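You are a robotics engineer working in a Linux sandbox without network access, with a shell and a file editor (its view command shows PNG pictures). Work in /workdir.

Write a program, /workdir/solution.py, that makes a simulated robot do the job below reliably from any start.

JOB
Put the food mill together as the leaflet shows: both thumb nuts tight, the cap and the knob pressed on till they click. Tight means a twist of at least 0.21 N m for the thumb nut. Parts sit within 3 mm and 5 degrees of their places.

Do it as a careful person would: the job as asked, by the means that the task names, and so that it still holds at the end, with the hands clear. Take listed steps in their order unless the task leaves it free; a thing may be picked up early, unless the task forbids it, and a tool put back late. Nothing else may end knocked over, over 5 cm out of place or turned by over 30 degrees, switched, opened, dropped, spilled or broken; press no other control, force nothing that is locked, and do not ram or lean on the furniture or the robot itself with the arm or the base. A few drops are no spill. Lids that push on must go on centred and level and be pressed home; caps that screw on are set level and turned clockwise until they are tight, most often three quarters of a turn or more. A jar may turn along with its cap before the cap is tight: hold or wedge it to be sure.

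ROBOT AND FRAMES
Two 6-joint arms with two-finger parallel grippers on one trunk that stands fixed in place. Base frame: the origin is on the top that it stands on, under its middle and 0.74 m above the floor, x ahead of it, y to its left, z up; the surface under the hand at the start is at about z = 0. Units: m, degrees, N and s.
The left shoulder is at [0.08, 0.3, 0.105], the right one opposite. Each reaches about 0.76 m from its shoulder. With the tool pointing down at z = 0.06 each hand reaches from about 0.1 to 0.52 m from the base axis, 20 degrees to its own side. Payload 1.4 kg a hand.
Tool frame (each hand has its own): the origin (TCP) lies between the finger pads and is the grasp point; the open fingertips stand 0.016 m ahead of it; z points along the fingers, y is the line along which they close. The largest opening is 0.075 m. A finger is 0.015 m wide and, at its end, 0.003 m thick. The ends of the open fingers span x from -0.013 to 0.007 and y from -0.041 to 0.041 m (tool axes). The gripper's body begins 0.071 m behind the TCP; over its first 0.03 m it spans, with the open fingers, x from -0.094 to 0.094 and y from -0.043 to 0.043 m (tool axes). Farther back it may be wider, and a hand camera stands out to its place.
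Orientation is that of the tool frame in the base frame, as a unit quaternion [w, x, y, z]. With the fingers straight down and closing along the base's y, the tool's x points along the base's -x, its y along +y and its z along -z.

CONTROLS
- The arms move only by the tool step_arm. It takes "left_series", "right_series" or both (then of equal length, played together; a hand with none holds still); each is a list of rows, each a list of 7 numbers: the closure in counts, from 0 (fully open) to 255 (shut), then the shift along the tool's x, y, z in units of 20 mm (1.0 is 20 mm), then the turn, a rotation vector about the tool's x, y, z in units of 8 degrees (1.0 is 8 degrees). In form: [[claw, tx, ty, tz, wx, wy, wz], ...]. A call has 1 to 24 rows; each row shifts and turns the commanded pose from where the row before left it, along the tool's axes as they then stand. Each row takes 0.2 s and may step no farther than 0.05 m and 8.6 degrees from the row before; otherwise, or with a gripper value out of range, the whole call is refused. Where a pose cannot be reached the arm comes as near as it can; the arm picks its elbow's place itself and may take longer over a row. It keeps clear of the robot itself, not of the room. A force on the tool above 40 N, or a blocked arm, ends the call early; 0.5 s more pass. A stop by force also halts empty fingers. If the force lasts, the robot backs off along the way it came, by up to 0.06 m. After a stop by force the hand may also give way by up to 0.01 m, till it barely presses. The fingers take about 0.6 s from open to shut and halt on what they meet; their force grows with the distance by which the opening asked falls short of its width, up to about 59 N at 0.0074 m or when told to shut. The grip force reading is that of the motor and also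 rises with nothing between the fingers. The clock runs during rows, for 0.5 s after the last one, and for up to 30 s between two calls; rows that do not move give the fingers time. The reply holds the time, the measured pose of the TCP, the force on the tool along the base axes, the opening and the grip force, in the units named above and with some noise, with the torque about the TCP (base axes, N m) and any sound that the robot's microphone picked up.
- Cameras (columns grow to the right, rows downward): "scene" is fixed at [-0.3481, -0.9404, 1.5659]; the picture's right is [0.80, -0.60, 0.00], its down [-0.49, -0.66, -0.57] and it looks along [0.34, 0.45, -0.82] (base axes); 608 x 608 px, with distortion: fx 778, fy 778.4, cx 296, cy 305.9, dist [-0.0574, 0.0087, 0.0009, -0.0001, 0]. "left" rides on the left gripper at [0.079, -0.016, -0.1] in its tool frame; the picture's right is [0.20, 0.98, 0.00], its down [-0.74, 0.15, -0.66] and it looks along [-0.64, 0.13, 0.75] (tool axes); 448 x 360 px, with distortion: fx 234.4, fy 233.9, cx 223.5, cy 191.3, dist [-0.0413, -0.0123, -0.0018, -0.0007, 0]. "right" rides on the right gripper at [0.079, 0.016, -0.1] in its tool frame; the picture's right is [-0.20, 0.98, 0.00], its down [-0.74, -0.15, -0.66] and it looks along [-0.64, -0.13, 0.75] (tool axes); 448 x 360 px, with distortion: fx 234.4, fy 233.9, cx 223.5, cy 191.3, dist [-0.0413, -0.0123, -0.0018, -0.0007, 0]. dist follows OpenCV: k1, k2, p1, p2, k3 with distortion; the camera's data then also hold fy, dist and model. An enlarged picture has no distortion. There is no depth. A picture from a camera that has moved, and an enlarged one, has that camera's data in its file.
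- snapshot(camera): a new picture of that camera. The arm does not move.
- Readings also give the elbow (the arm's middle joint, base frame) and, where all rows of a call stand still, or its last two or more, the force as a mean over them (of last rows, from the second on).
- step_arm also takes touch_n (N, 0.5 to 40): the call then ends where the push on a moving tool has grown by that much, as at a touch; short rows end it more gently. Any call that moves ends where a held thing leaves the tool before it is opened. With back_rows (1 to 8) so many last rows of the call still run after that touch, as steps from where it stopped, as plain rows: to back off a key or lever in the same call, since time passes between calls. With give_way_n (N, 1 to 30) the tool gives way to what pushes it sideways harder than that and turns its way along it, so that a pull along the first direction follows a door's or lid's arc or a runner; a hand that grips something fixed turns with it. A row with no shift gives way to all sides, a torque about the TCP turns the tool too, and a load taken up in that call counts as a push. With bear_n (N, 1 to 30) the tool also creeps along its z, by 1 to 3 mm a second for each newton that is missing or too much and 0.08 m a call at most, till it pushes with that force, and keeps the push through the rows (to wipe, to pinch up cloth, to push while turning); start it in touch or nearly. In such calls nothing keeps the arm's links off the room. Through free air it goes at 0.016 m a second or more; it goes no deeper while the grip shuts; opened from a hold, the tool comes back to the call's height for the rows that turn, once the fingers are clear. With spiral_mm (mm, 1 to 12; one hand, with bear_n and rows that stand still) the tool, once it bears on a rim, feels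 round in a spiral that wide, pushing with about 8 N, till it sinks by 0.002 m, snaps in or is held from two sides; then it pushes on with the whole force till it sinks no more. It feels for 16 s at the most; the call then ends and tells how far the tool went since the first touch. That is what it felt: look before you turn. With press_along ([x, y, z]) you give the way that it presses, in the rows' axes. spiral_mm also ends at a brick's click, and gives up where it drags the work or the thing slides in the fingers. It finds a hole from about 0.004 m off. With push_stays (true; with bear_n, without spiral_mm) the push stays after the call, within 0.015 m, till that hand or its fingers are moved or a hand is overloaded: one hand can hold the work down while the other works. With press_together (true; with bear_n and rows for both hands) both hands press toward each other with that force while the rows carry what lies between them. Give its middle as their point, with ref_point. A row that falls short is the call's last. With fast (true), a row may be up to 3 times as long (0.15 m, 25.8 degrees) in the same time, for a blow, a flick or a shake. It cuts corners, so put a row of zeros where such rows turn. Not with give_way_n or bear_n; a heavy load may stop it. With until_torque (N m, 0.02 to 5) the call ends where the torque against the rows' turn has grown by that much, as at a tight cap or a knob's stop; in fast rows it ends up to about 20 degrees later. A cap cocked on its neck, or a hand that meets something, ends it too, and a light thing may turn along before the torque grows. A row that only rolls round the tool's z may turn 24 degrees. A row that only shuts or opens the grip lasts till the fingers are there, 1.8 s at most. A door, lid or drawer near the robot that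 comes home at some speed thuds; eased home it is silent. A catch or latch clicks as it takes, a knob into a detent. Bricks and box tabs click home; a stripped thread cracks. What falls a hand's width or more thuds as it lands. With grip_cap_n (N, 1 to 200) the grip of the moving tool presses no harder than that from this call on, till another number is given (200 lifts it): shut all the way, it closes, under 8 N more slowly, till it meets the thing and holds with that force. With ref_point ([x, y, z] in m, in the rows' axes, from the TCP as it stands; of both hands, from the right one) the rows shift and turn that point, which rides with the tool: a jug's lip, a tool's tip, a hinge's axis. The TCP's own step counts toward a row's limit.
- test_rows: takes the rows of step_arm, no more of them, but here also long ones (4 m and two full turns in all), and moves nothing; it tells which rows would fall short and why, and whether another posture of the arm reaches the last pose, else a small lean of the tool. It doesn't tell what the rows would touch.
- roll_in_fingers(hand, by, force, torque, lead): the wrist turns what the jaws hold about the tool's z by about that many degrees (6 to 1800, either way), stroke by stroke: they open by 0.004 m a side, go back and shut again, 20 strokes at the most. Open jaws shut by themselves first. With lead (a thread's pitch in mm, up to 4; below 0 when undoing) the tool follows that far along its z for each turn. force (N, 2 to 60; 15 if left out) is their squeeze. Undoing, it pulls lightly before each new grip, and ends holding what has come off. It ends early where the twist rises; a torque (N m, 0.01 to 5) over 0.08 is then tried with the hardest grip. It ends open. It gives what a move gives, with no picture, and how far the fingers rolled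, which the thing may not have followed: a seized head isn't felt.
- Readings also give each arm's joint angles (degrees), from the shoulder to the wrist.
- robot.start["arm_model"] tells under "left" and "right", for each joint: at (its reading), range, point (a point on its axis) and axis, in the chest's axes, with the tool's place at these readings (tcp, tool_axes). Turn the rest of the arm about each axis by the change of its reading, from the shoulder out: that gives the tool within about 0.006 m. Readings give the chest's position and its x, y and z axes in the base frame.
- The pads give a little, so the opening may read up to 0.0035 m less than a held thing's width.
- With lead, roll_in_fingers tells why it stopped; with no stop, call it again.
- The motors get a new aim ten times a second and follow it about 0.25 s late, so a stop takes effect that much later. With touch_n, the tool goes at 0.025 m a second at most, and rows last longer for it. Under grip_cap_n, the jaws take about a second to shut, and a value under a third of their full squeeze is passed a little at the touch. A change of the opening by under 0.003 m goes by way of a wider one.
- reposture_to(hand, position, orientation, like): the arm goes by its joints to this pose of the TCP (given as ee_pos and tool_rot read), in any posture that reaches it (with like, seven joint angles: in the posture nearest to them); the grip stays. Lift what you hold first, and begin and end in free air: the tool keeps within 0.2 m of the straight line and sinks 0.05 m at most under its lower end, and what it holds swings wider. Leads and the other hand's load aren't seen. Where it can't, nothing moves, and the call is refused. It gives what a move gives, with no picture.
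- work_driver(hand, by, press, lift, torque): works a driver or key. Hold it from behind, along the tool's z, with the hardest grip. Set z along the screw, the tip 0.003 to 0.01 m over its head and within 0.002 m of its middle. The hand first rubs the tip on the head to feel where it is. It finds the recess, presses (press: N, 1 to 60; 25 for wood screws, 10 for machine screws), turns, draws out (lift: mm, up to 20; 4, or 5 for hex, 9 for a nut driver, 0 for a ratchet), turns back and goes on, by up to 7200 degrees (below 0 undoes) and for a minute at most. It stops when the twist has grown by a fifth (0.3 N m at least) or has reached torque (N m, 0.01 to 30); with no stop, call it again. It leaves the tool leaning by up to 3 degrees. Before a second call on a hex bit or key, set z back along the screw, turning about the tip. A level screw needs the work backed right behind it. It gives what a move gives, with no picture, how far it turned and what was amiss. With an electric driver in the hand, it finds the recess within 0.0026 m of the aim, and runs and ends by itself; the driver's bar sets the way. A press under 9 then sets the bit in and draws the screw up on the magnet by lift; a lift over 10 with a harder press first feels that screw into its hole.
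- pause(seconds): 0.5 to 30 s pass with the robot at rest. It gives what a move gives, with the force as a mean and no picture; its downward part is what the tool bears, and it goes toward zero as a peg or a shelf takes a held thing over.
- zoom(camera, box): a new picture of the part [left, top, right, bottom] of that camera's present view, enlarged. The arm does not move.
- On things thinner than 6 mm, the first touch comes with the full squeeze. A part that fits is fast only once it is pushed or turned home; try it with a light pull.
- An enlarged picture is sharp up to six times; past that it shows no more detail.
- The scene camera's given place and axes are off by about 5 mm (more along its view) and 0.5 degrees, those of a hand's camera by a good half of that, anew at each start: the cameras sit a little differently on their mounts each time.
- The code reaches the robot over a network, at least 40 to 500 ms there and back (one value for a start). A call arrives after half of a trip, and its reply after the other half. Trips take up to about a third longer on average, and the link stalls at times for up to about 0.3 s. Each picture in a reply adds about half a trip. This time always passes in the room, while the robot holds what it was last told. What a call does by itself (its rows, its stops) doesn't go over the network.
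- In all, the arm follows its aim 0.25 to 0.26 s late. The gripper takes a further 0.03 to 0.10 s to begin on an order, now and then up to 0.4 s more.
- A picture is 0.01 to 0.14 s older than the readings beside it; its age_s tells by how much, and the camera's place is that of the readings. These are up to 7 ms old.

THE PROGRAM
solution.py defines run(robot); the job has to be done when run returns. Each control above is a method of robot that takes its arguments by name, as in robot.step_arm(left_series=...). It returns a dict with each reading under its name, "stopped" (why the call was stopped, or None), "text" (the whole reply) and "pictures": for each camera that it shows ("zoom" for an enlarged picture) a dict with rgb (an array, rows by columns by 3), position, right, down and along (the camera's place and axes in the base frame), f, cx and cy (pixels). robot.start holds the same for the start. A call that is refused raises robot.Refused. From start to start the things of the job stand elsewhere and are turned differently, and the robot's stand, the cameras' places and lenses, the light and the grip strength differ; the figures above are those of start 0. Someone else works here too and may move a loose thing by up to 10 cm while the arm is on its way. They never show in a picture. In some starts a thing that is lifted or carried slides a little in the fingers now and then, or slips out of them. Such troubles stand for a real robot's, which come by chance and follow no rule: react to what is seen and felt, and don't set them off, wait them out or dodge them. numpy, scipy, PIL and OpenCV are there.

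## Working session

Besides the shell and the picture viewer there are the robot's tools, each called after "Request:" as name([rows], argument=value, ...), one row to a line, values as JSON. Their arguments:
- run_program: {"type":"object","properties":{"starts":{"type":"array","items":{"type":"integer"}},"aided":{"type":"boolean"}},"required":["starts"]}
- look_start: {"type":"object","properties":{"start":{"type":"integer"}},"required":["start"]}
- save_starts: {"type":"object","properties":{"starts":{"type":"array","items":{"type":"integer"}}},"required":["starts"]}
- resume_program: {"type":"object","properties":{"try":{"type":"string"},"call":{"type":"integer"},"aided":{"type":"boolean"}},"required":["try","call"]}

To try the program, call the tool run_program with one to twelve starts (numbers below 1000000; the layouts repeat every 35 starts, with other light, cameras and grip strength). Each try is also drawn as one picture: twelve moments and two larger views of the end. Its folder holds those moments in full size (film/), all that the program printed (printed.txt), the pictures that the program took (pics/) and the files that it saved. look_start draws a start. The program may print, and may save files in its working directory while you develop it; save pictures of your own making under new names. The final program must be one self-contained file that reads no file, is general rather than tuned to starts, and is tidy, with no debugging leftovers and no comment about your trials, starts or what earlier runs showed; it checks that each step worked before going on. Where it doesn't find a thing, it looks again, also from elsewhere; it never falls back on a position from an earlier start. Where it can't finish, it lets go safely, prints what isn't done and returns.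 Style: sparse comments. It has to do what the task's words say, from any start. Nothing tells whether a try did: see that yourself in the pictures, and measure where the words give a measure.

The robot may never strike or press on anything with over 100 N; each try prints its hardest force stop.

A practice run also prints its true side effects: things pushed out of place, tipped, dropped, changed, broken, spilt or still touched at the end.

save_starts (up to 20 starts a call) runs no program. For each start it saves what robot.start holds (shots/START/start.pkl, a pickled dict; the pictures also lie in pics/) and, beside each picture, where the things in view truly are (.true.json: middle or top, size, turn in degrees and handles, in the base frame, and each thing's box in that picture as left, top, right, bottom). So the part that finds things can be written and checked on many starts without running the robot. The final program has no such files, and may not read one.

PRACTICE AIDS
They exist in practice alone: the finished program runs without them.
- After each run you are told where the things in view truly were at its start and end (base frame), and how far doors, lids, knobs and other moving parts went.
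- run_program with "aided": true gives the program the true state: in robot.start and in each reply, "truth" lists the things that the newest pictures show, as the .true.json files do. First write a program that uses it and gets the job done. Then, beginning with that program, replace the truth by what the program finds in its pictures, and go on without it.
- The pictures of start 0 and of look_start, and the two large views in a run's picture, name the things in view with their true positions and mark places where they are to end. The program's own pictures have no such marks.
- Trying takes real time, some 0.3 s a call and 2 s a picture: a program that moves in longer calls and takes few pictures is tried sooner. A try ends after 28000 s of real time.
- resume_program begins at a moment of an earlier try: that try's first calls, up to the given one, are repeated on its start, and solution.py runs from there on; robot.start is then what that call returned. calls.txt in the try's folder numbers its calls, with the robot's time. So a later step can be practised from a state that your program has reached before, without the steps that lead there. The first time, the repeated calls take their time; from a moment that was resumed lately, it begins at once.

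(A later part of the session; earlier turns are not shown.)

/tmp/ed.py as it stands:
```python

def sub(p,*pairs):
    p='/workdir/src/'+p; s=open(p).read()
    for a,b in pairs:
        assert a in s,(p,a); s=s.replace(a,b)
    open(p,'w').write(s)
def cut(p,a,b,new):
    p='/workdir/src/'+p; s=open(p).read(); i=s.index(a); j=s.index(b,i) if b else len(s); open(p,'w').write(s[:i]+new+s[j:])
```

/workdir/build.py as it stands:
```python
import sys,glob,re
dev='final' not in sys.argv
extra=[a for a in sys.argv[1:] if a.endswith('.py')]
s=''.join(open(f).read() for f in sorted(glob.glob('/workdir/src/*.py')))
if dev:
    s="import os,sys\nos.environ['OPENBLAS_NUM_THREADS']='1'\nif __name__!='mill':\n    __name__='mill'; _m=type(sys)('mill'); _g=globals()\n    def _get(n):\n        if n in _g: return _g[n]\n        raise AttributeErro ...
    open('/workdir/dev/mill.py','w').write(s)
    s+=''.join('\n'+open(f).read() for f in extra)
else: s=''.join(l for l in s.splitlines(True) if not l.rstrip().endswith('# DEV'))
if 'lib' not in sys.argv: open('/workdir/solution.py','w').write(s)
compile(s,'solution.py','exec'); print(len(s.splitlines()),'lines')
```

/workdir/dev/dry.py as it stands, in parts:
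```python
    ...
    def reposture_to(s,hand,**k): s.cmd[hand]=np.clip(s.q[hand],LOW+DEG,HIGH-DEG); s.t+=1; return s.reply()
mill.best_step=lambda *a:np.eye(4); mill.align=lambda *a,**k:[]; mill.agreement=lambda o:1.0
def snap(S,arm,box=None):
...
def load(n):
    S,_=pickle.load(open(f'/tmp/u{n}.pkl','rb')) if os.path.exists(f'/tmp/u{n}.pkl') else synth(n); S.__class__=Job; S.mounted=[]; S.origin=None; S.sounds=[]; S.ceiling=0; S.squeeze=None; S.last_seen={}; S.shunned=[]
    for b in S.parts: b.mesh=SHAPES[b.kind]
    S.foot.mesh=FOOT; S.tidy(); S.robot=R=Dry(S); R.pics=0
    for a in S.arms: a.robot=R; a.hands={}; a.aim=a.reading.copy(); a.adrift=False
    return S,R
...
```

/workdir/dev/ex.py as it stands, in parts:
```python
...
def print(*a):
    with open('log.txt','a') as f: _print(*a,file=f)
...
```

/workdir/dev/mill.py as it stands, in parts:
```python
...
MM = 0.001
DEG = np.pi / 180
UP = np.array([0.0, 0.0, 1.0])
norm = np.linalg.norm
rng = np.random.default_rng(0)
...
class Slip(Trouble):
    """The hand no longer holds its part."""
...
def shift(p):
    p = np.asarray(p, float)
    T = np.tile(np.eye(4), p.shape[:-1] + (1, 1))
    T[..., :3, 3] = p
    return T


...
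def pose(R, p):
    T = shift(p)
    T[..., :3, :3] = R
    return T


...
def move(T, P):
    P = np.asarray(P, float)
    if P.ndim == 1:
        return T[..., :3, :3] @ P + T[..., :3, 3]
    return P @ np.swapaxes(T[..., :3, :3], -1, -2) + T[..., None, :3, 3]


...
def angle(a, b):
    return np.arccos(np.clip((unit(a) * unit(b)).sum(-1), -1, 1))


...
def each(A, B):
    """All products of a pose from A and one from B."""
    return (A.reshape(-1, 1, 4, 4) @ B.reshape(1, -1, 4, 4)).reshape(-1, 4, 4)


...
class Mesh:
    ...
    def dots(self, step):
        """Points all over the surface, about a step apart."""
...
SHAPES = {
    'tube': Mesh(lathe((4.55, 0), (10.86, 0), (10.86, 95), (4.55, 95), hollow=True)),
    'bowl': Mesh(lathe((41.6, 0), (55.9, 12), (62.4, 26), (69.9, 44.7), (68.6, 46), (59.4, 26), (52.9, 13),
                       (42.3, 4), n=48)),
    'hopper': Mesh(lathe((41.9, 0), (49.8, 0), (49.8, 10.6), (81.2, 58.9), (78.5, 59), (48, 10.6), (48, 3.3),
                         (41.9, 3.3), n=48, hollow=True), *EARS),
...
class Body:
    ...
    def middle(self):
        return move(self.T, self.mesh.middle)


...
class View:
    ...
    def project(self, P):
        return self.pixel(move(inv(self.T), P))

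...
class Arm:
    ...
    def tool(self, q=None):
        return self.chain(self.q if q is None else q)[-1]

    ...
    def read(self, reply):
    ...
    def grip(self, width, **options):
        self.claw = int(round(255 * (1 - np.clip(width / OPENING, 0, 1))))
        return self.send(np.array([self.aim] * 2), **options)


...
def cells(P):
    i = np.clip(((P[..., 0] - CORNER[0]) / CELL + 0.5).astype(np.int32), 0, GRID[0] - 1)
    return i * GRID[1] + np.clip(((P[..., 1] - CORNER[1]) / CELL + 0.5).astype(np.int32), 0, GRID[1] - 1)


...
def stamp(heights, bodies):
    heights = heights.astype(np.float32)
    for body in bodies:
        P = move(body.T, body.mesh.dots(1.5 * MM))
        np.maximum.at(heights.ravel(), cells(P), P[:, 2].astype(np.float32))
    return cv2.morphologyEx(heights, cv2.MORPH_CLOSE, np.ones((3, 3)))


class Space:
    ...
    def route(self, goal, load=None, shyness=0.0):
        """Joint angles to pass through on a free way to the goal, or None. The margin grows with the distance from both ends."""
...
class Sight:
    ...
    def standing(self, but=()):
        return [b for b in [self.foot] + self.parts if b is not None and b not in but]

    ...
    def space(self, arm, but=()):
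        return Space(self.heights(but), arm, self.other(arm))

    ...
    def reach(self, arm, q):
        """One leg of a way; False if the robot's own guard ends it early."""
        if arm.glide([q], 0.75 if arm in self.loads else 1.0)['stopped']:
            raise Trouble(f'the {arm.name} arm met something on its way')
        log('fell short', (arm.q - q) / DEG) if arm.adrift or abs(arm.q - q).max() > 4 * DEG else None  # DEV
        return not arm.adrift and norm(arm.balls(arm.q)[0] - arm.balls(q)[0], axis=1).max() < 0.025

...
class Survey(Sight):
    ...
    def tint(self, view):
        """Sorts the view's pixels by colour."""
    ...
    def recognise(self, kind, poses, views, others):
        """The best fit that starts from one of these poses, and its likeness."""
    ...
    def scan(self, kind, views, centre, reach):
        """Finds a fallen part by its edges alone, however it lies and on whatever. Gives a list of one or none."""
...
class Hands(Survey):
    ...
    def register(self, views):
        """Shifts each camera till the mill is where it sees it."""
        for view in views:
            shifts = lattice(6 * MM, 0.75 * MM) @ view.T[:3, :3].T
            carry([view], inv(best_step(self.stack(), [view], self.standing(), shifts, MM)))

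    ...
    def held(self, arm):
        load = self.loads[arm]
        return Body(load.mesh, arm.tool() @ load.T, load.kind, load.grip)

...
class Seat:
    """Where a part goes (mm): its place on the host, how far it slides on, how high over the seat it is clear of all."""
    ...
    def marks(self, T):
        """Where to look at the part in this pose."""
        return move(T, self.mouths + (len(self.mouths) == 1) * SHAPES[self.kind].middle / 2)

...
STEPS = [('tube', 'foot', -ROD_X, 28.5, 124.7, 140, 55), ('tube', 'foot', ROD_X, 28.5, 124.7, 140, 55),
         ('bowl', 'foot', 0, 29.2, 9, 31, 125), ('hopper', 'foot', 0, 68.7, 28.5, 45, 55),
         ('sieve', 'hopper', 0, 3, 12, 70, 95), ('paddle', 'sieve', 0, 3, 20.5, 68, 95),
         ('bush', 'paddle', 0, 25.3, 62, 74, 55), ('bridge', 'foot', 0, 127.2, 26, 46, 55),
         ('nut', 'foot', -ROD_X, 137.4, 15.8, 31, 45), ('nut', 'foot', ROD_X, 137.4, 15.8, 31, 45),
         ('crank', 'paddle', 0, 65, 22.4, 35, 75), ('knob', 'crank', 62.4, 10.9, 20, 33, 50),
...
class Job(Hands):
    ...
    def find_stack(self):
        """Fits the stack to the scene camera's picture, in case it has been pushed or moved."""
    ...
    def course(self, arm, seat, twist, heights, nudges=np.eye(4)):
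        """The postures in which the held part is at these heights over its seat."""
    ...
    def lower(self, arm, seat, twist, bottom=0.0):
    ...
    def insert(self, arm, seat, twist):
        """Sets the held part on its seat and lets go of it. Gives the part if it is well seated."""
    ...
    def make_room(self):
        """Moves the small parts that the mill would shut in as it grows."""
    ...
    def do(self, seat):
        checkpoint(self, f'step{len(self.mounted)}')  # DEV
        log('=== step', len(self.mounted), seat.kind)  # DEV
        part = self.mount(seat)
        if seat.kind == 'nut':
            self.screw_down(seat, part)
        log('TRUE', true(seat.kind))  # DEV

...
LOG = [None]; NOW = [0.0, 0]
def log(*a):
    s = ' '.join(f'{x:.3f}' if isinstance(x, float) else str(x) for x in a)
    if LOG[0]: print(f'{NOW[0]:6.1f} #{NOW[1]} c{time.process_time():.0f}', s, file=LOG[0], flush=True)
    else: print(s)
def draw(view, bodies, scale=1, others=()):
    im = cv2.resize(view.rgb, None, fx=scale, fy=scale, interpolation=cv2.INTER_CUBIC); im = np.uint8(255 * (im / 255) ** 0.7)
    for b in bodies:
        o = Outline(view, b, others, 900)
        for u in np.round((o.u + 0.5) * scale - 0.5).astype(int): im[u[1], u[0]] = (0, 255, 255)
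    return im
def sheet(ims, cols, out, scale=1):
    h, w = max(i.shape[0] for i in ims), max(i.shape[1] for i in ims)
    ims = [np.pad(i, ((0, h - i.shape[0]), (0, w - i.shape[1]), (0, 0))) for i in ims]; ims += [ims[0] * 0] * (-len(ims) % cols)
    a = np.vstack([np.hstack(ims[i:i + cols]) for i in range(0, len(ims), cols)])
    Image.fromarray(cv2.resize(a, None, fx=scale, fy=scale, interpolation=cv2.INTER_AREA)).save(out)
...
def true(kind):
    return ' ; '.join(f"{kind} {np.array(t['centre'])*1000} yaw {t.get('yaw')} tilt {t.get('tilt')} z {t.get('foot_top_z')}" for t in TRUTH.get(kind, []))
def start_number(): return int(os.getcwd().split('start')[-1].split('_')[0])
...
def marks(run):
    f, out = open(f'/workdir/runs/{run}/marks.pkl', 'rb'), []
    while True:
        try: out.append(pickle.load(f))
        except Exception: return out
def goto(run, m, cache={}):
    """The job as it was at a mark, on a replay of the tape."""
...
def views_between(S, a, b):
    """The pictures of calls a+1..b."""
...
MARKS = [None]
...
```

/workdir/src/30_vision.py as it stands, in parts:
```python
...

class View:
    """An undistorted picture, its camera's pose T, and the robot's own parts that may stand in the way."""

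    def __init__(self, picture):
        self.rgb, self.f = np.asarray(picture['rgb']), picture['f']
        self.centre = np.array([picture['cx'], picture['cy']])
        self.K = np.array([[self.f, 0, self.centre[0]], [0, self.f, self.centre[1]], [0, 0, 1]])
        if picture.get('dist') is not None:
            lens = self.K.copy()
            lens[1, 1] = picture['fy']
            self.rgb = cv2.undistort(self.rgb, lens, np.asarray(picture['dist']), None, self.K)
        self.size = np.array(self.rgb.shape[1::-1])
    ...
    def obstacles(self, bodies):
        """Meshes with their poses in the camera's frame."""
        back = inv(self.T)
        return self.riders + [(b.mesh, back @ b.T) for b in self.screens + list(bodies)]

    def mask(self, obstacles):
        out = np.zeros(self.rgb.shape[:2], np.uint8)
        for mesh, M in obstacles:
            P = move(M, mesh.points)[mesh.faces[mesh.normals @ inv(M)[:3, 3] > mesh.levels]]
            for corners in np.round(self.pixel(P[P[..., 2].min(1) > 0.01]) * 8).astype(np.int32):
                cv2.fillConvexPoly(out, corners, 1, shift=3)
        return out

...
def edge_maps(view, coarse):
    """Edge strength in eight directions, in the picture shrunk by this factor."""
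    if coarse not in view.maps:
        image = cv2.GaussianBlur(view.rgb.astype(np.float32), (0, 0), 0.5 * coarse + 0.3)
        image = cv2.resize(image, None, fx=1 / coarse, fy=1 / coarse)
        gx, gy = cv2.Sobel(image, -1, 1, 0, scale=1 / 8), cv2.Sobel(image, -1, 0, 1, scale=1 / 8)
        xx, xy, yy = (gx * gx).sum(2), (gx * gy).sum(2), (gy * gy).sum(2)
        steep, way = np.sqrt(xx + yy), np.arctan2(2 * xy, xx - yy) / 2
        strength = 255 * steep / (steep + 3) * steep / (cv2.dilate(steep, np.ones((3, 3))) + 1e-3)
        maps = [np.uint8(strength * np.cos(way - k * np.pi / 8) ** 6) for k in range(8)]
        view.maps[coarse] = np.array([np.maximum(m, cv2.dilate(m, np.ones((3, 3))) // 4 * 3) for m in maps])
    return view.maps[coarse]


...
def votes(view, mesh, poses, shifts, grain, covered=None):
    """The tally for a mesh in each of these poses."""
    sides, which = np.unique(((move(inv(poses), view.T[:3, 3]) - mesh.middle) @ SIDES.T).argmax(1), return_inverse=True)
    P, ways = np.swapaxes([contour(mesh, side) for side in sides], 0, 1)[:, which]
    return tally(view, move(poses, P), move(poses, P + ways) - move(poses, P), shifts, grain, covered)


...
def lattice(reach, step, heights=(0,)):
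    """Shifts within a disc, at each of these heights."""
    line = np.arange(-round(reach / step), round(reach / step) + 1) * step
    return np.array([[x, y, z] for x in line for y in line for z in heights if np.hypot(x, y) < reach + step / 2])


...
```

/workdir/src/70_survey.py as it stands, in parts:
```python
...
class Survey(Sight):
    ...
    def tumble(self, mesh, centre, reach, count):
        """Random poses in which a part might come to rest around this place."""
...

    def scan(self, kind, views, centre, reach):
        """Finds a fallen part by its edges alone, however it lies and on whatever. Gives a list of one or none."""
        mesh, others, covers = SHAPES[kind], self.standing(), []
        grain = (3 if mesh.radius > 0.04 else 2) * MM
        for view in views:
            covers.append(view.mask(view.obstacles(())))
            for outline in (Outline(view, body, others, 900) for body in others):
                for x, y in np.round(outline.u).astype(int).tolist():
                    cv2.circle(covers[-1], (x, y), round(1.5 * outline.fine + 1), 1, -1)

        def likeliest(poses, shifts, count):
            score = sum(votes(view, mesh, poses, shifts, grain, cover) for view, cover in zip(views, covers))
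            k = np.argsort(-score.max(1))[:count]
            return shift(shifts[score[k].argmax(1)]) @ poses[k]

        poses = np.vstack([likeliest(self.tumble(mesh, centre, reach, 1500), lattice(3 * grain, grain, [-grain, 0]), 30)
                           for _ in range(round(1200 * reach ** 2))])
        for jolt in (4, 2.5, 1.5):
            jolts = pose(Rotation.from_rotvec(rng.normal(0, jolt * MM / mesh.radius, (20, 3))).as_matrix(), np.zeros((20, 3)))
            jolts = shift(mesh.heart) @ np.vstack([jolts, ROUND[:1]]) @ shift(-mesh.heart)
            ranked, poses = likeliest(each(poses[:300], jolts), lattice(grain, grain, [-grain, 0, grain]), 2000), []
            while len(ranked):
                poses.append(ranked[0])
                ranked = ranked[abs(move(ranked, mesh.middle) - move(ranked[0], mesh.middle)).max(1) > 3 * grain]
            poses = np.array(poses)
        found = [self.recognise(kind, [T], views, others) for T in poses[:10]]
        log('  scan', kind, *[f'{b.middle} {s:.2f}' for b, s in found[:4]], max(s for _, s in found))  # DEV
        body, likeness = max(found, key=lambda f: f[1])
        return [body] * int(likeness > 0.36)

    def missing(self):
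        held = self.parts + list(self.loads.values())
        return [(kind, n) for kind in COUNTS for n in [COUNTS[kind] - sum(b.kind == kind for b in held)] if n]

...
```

View /tmp/v.jpg

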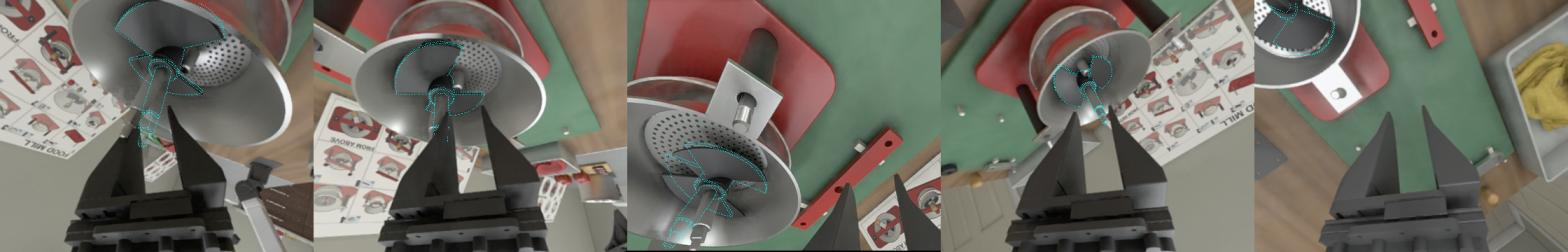

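```bash
cd /workdir; exec 2>&1; cat > /tmp/a.py <<'E'
import sys; sys.path.insert(0,'/workdir/dev')
import mill; from mill import *
run='018_start3'; M=marks(run); i=[k for k,m in enumerate(M) if m[0]==541][0]
S,(part,)=goto(run,M[i]); S.parts.remove(part); V=[S.tint(v) for v in views_between(S,541,600)]
c=np.r_[S.foot.middle[:2],.07]; V=[v for v in V if v.n in(556,562,548,559,547)]
S.register(V); O=S.standing()
for _ in range(3):
    B=S.scan('paddle',V,c,.135); b=B[0]
    for k in range(3): b,l=S.recognise('paddle',[b.T],V,O); print(round(l,2),b.middle,round(angle(b.T[:3,2],UP)/DEG),end=' ')
    print()
def crop(v):
    u=np.clip(v.project(b.middle).astype(int),90,v.size-90); return draw(v,[b],2)[2*u[1]-180:2*u[1]+180,2*u[0]-180:2*u[0]+180]
sheet([crop(v) for v in V],5,'/tmp/v.jpg',.8)
E
timeout 500 python /tmp/a.py
```

```text
  scan paddle [ 0.271 -0.274  0.122] 0.48 [ 0.383 -0.28   0.148] 0.22 [ 0.353 -0.294  0.089] 0.20 [ 0.372 -0.244  0.156] 0.24 0.476
0.48 [ 0.272 -0.274  0.122] 11 0.48 [ 0.272 -0.274  0.122] 12 0.45 [ 0.272 -0.274  0.122] 11 
  scan paddle [ 0.27  -0.276  0.123] 0.46 [ 0.262 -0.273  0.126] 0.45 [ 0.371 -0.217  0.145] 0.28 [ 0.37  -0.225  0.153] 0.25 0.460
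0.46 [ 0.269 -0.276  0.123] 12 0.44 [ 0.269 -0.276  0.123] 12 0.47 [ 0.269 -0.276  0.123] 12 
  scan paddle [ 0.392 -0.277  0.133] 0.20 [ 0.399 -0.289  0.125] 0.21 [ 0.269 -0.272  0.118] 0.41 [ 0.394 -0.233  0.15 ] 0.22 0.413
0.43 [ 0.269 -0.271  0.118] 17 0.42 [ 0.267 -0.271  0.119] 17 0.46 [ 0.267 -0.271  0.12 ] 18 
```

View /tmp/v.jpg

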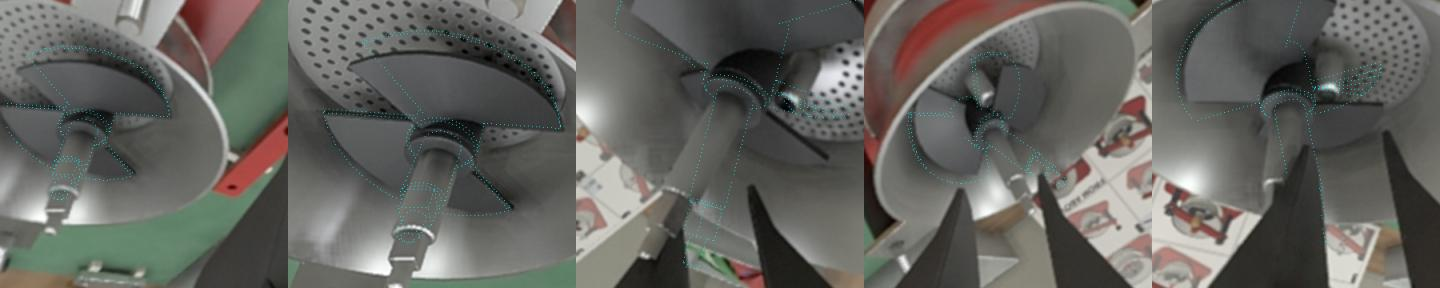

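```bash
cd /workdir; exec 2>&1; cat > /tmp/e.py <<'E'
exec(open('/tmp/ed.py').read())
sub('30_vision.py',('''        view.maps[coarse] = np.array([np.maximum(m, cv2.dilate(m, np.ones((3, 3))) // 4 * 3) for m in maps])
''','''        maps = [np.maximum(m, cv2.dilate(m, np.ones((3, 3))) // 4 * 3) for m in maps]
        if view.known is not None:
            fresh = cv2.resize(view.known, image.shape[1::-1], interpolation=cv2.INTER_NEAREST) == 0
            maps = [np.uint8(np.clip(50 + fresh * (m - cv2.blur(np.float32(m), (13, 13))), 0, 255)) for m in maps]
        view.maps[coarse] = np.array(maps)
'''),('''"""Edge strength in eight directions, in the picture shrunk by this factor."""''','''"""Edge strength in eight directions, in the picture shrunk by this factor.

    Where the view has a mask of what is known, that counts for nothing, and the rest only as far as it stands out.
    """'''),
('class View:\n    """An undistorted picture, its camera\'s pose T, and the robot\'s own parts that may stand in the way."""\n','class View:\n    """An undistorted picture, its camera\'s pose T, and the robot\'s own parts that may stand in the way."""\n    known = None\n'))
cut('70_survey.py','    def scan(','    def missing','''    def scan(self, kind, views, centre, reach):
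        """Finds a fallen part by its edges alone, however it lies and on whatever. Gives a list of one or none."""
        mesh, others, views = SHAPES[kind], self.standing(), [copy.copy(view) for view in views]
        grain = (3 if mesh.radius > 0.04 else 2) * MM
        for view in views:
            view.maps, view.known = {}, view.mask(view.obstacles(()))
            for outline in (Outline(view, body, others, 900) for body in others):
                for x, y in np.round(outline.u).astype(int).tolist():
                    cv2.circle(view.known, (x, y), round(1.2 * outline.fine + 1), 1, -1)

        def likeliest(poses, shifts, count):
            score = sum(votes(view, mesh, poses, shifts, grain) for view in views)
            ranked, best = (shift(shifts[score.argmax(1)]) @ poses)[np.argsort(-score.max(1))], []
            while len(ranked) and len(best) < count:
                best.append(ranked[0])
                ranked = ranked[norm(move(ranked, mesh.middle) - move(ranked[0], mesh.middle), axis=1) > 3 * grain]
            return np.array(best)

        wide, close = lattice(3 * grain, grain, [-grain, 0, grain]), lattice(grain, grain, [-grain, 0, grain])
        poses = np.vstack([likeliest(self.tumble(mesh, centre, reach, 1500), wide, 20) for _ in range(18)])
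        for jolt, count in ((3, 80), (10, 50), (8, 30), (6, 20), (8, 14), (4, 14), (2.5, 10), (1.5, 8)):
            turns = rng.normal(0, min(jolt * MM / mesh.radius, 0.3), (6000 // len(poses), 3))
            turns[0] = 0
            jolts = pose(Rotation.from_rotvec(turns).as_matrix(), rng.permuted(turns, axis=1) * mesh.radius / 3)
            poses = likeliest(each(poses @ shift(mesh.heart), jolts) @ shift(-mesh.heart), close, count)
        found = [self.recognise(kind, [T], views, others) for T in poses]
        log('  scan', kind, *[f'{b.middle} {s:.2f}' for b, s in found[:4]], max(s for _, s in found))  # DEV
        body, likeness = max(found, key=lambda f: f[1])
        return [body] * int(likeness > 0.36)

''')
E
python /tmp/e.py; python build.py lib; sed -i 's/^for _ in range(3):/for _ in range(4):\n    t=time.process_time()/; s/^    print()/    print(round(time.process_time()-t))/; s/for k in range(3)/for k in range(1)/' /tmp/a.py; timeout 500 python /tmp/a.py
```

```text
2618 lines
  scan paddle [ 0.268 -0.277  0.124] 0.58 [ 0.267 -0.266  0.117] 0.41 [ 0.261 -0.277  0.125] 0.44 [ 0.264 -0.282  0.119] 0.36 0.577
0.55 [ 0.268 -0.277  0.125] 3 18
  scan paddle [ 0.267 -0.277  0.124] 0.54 [ 0.267 -0.266  0.117] 0.40 [ 0.268 -0.273  0.129] 0.49 [ 0.282 -0.259  0.091] 0.38 0.540
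0.56 [ 0.268 -0.277  0.125] 4 18
  scan paddle [ 0.268 -0.276  0.125] 0.60 [ 0.27  -0.267  0.116] 0.39 [ 0.258 -0.276  0.128] 0.41 [ 0.313 -0.282  0.111] 0.26 0.596
0.6 [ 0.268 -0.277  0.125] 3 17
  scan paddle [ 0.268 -0.276  0.125] 0.60 [ 0.268 -0.267  0.118] 0.39 [ 0.268 -0.274  0.129] 0.50 [ 0.264 -0.282  0.119] 0.38 0.602
0.58 [ 0.268 -0.276  0.124] 4 19
```

View /tmp/v.jpg

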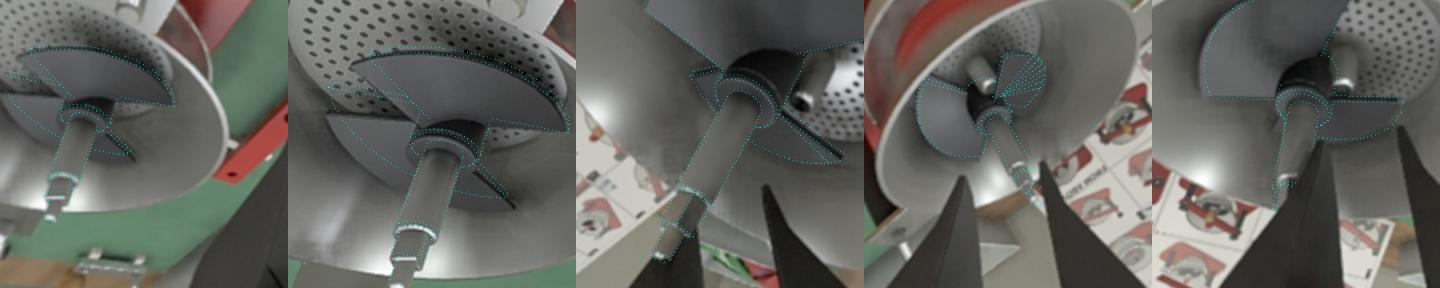

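```bash
cd /workdir; exec 2>&1; cat > /tmp/a.py <<'E'
import sys; sys.path.insert(0,'/workdir/dev')
import mill; from mill import *
L=[]; mill.log=lambda *a:L.append(a)
run=sys.argv[1]; M=marks(run); seen=set()
for i,m in enumerate(M):
    if m[1]!='inspect': continue
    S,(part,)=goto(run,m)
    if part.kind in seen: continue
    seen.add(part.kind); V=[S.tint(v) for v in views_between(S,m[0],m[0]+12)]; V=[v for v in V if not v.zoomed][:2]; S.parts.remove(part); t=time.process_time()
    B=S.scan(part.kind,V,np.r_[part.middle[:2]+[.03,-.04],.02],.135)
    print(part.kind,len(V),[((b.middle-part.middle)/MM).round() for b in B],[round(angle(b.T[:3,2],part.T[:3,2])/DEG) for b in B],round(L[-1][-1],2),round(time.process_time()-t),flush=True)
E
(timeout 500 python /tmp/a.py 018_start1 > /tmp/o1 2>&1 & timeout 500 python /tmp/a.py 018_start9 > /tmp/o2 2>&1; wait); paste /tmp/o1 /tmp/o2
```

```text
tube 2 [array([-14.,  35., -16.])] [88] 0.36 12	tube 2 [array([ 1., -0., -0.])] [180] 0.87 14
bowl 2 [array([ 1., -2., -0.])] [0] 0.68 19	bowl 2 [array([-1., -3.,  0.])] [0] 0.78 17
hopper 2 [array([-0., -2., -1.])] [1] 0.79 12	hopper 2 [array([ 1.,  0., -1.])] [0] 0.8 12
sieve 2 [array([ -3.,  -1., -22.])] [178] 0.68 12	sieve 2 [array([  0.,   0., -19.])] [179] 0.88 12
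paddle 2 [array([-3., -3.,  1.])] [4] 0.75 12	paddle 2 [array([ 1.,  0., -2.])] [1] 0.72 11
bush 2 [array([ 1., -2.,  1.])] [1] 0.84 11	bush 2 [array([-3., -6.,  1.])] [178] 0.81 9
bridge 2 [array([ 12.,  11., -14.])] [142] 0.72 11	bridge 2 [array([ 3.,  1., -4.])] [146] 0.72 10
nut 2 [array([-1.,  1.,  0.])] [5] 0.88 12	nut 2 [array([-2., -0.,  3.])] [3] 0.88 13
crank 2 [array([  2.,  -3., -22.])] [178] 0.73 12	crank 2 [array([  0.,  -6., -23.])] [174] 0.78 11
knob 2 [array([-0., -0.,  2.])] [0] 0.83 13	knob 2 [array([-4., -5.,  1.])] [2] 0.86 13
cap 2 [array([-1., -1., -1.])] [87] 0.87 11	
```

```bash
cd /workdir; exec 2>&1; cat > /tmp/e.py <<'E'
exec(open('/tmp/ed.py').read())
sub('70_survey.py',('''        def likeliest(poses, shifts, count):
            score = sum(votes(view, mesh, poses, shifts, grain) for view in views)
            ranked, best = (shift(shifts[score.argmax(1)]) @ poses)[np.argsort(-score.max(1))], []
''','''        def credit(poses):
            """Less than 1 for poses that sink into what stands there or float over it."""
            P = move(poses, mesh.dots(max(mesh.radius / 6, 5 * MM)))
            sunk, afloat = (lower[cells(P)] - P[..., 2]).max(1), (P[..., 2] - upper[cells(P)]).min(1)
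            return 1 - 50 * np.clip(np.maximum(sunk - 3 * MM, afloat - 10 * MM), 0, 8 * MM)

        def likeliest(poses, shifts, count):
            score = sum(votes(view, mesh, poses, shifts, grain) for view in views)
            poses = shift(shifts[score.argmax(1)]) @ poses
            ranked, best = poses[np.argsort(-score.max(1) * credit(poses))], []
'''),('''        for view in views:
            view.maps, view.known''','''        lower, upper = (edge(stamp(self.floor, others), np.ones((5, 5))).ravel() for edge in (cv2.erode, cv2.dilate))
        for view in views:
            view.maps, view.known'''),
('''max(found, key=lambda f: f[1])
        return [body] * int(likeness > 0.36)''','''max(found, key=lambda f: f[1] * credit(f[0].T[None])[0])
        return [body] * int(likeness > 0.4)'''))
E
python /tmp/e.py; python build.py lib; sed -i "s/    if part.kind in seen: continue/    if part.kind in seen or part.kind not in('sieve','crank','bridge'): continue/" /tmp/a.py;  (timeout 500 python /tmp/a.py 018_start1 > /tmp/o1 2>&1 & timeout 500 python /tmp/a.py 018_start9 > /tmp/o2 2>&1; wait); paste /tmp/o1 /tmp/o2; cat /tmp/d2.py
```

```text
2626 lines
sieve 2 [array([-3., -1., -2.])] [1] 0.61 14	sieve 2 [array([1., 1., 0.])] [0] 0.86 15
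bridge 2 [array([ 7.,  6., -7.])] [4] 0.69 10	bridge 2 [array([ 3.,  1., -0.])] [149] 0.65 11
crank 2 [array([ 2., -2., -3.])] [3] 0.71 12	crank 2 [array([ 1., -4., -3.])] [7] 0.78 12
import sys; sys.path.insert(0,'/workdir/dev'); sys.argv=['x']
import dry; from dry import *
mill.LOG[0]=open('log.txt','w')
mill.keep_fit=lambda *a:None
S,R=load(4)
for step in STEPS[:2]:
    R.seat=seat=Seat(S,*step); R.kind=seat.kind; S.do(seat)
print(os.listdir('.'))
```

```bash
cd /workdir; exec 2>&1; cat > dev/run_drop.py <<'E'
DROPS = {20: {0: .9, 4: .6, 7: .9, 10: .6}, 21: {2: .9, 5: .5, 8: .9, 11: .4}, 22: {3: .5, 6: .95, 9: .5, 12: .3},
         23: {1: .5, 4: .93, 7: .5, 10: .95}, 24: {2: .5, 5: .9, 6: .5, 8: .6}, 25: {3: .93, 6: .8, 9: .95}}
_hover, _do = Job.hover, Job.do
def hover(S, arm, seat, twist):
    f = DROPS.get(start_number(), {}).pop(len(S.mounted), None)
    if f:
        S.find_stack(); way = S.space(arm).route(S.course(arm, seat, twist, seat.clear)[0], S.loads[arm], 0.003)
        if way:
            way = np.array([arm.q] + way); at = np.r_[0, np.cumsum(norm(np.diff(arm.tool(way)[:, :3, 3], axis=0), axis=1))]; f *= at[-1]
            for q in list(way[1:][at[1:] < f]) + [np.array([np.interp(f, at, j) for j in way.T])]: S.reach(arm, q)
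            log('INJECT', seat.kind, S.held(arm).middle - S.foot.middle * [1, 1, 0]); arm.grip(S.loads[arm].grip.opening + 0.01); raise Slip('injected')
    return _hover(S, arm, seat, twist)
Job.hover = hover
_locate = Job.locate
def locate(S, kind, choose):
    if NOW[0] > 2700: raise RuntimeError('dev time limit')
    part = _locate(S, kind, choose)
    if part and kind in S.last_seen: log('REFOUND', kind, part.middle, true(kind))
    return part
Job.locate = locate
E
python build.py dev/run_drop.py; mkdir -p /tmp/w/x_start20; cd /tmp/w/x_start20; cat > /tmp/d2.py <<'E'
import sys; sys.path.insert(0,'/workdir/dev'); sys.argv=['x']
import dry; from dry import *
mill.LOG[0]=open('log.txt','w'); mill.MARKS[0]=open('marks.pkl','wb')
mill.keep_fit=lambda *a:None
exec(open('/workdir/dev/run_drop.py').read(),mill.__dict__)
S,R=load(4); R.seat=None; S.make_room()
first=[1]; i0=Job.inspect
def inspect(S,part):
    ok,w=i0(S,part)
    if part.kind in S.last_seen and first: first.pop(); S.lost=part; return False,[]
    return ok,w
Job.inspect=inspect; Job.take_stock=lambda *a:None; Job.scan=lambda S,*a:[S.lost]; mill.Outline=lambda *a:type('o',(),{'share':1})
for step in STEPS[:2]:
    R.seat=seat=Seat(S,*step); R.kind=seat.kind; S.do(seat)
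print(os.listdir('.')); print([x[:3] for x in L if x[0] in('INJECT','searched','TROUBLE','REFOUND')])
E
timeout 300 python /tmp/d2.py | tail; cd /workdir; timeout 250 python dev/dry.py 11 5 8
```

```text
2647 lines
Traceback (most recent call last):
  File "/tmp/d2.py", line 14, in <module>
    R.seat=seat=Seat(S,*step); R.kind=seat.kind; S.do(seat)
                                                 ~~~~^^^^^^
  File "/workdir/dev/mill.py", line 2438, in do
    part = self.mount(seat)
  File "/workdir/dev/mill.py", line 2319, in mount
    part = self.locate(seat.kind, lambda b: norm(b.middle - seat.frame()[:3, 3]) - self.on_stack(b))
  File "<string>", line 17, in locate
  File "/workdir/dev/mill.py", line 1752, in locate
    there, wholes = self.inspect(part)
                    ~~~~~~~~~~~~^^^^^^
  File "/tmp/d2.py", line 9, in inspect
    ok,w=i0(S,part)
         ~~^^^^^^^^
  File "/workdir/dev/mill.py", line 1713, in inspect
    poses.append(best_step([part], views, others, lattice(9 * MM, 1.5 * MM, np.arange(-6, 13, 2) * MM), 1.5 * MM, caution=0.3) @ part.T)
                 ~~~~~~~~~^^^^^^^^^^^^^^^^^^^^^^^^^^^^^^^^^^^^^^^^^^^^^^^^^^^^^^^^^^^^^^^^^^^^^^^^^^^^^^^^^^^^^^^^^^^^^^^^^^^^
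TypeError: <lambda>() got an unexpected keyword argument 'caution'
11 cpu 45 t 1091 calls 406 pics 246 later capinf/inf (r15 12)
5 cpu 39 t 1103 calls 404 pics 244 later  bush:r45>r8
8 cpu 52 t 1106 calls 412 pics 247 later  nut:r53>r0sr33 nut:r30>r0sr32
```

```bash
cd /workdir; exec 2>&1; sed -i 's/mill.best_step=lambda \*a:/mill.best_step=lambda *a,**k:/' dev/dry.py; cd /tmp/w/x_start20; timeout 300 python /tmp/d2.py | tail -5 | cut -c1-600; cd /workdir; python build.py dev/run_drop.py; cp -r src /tmp/src021; free -m
```

```text
['log.txt', 'cp_0000_hover_tube.pkl', 'cp_0000_step0.pkl', 'marks.pkl', 'cp_0000_step1.pkl']
[('INJECT', 'tube', array([0.019, 0.079, 0.205])), ('TROUBLE', Slip('injected')), ('searched', 'tube', 'look_closely'), ('REFOUND', 'tube', array([ 0.276, -0.185,  0.064]))]
2647 lines
               total        used        free      shared  buff/cache   available
Mem:            3984         343        2937          13         936        3641
Swap:              0           0           0
```

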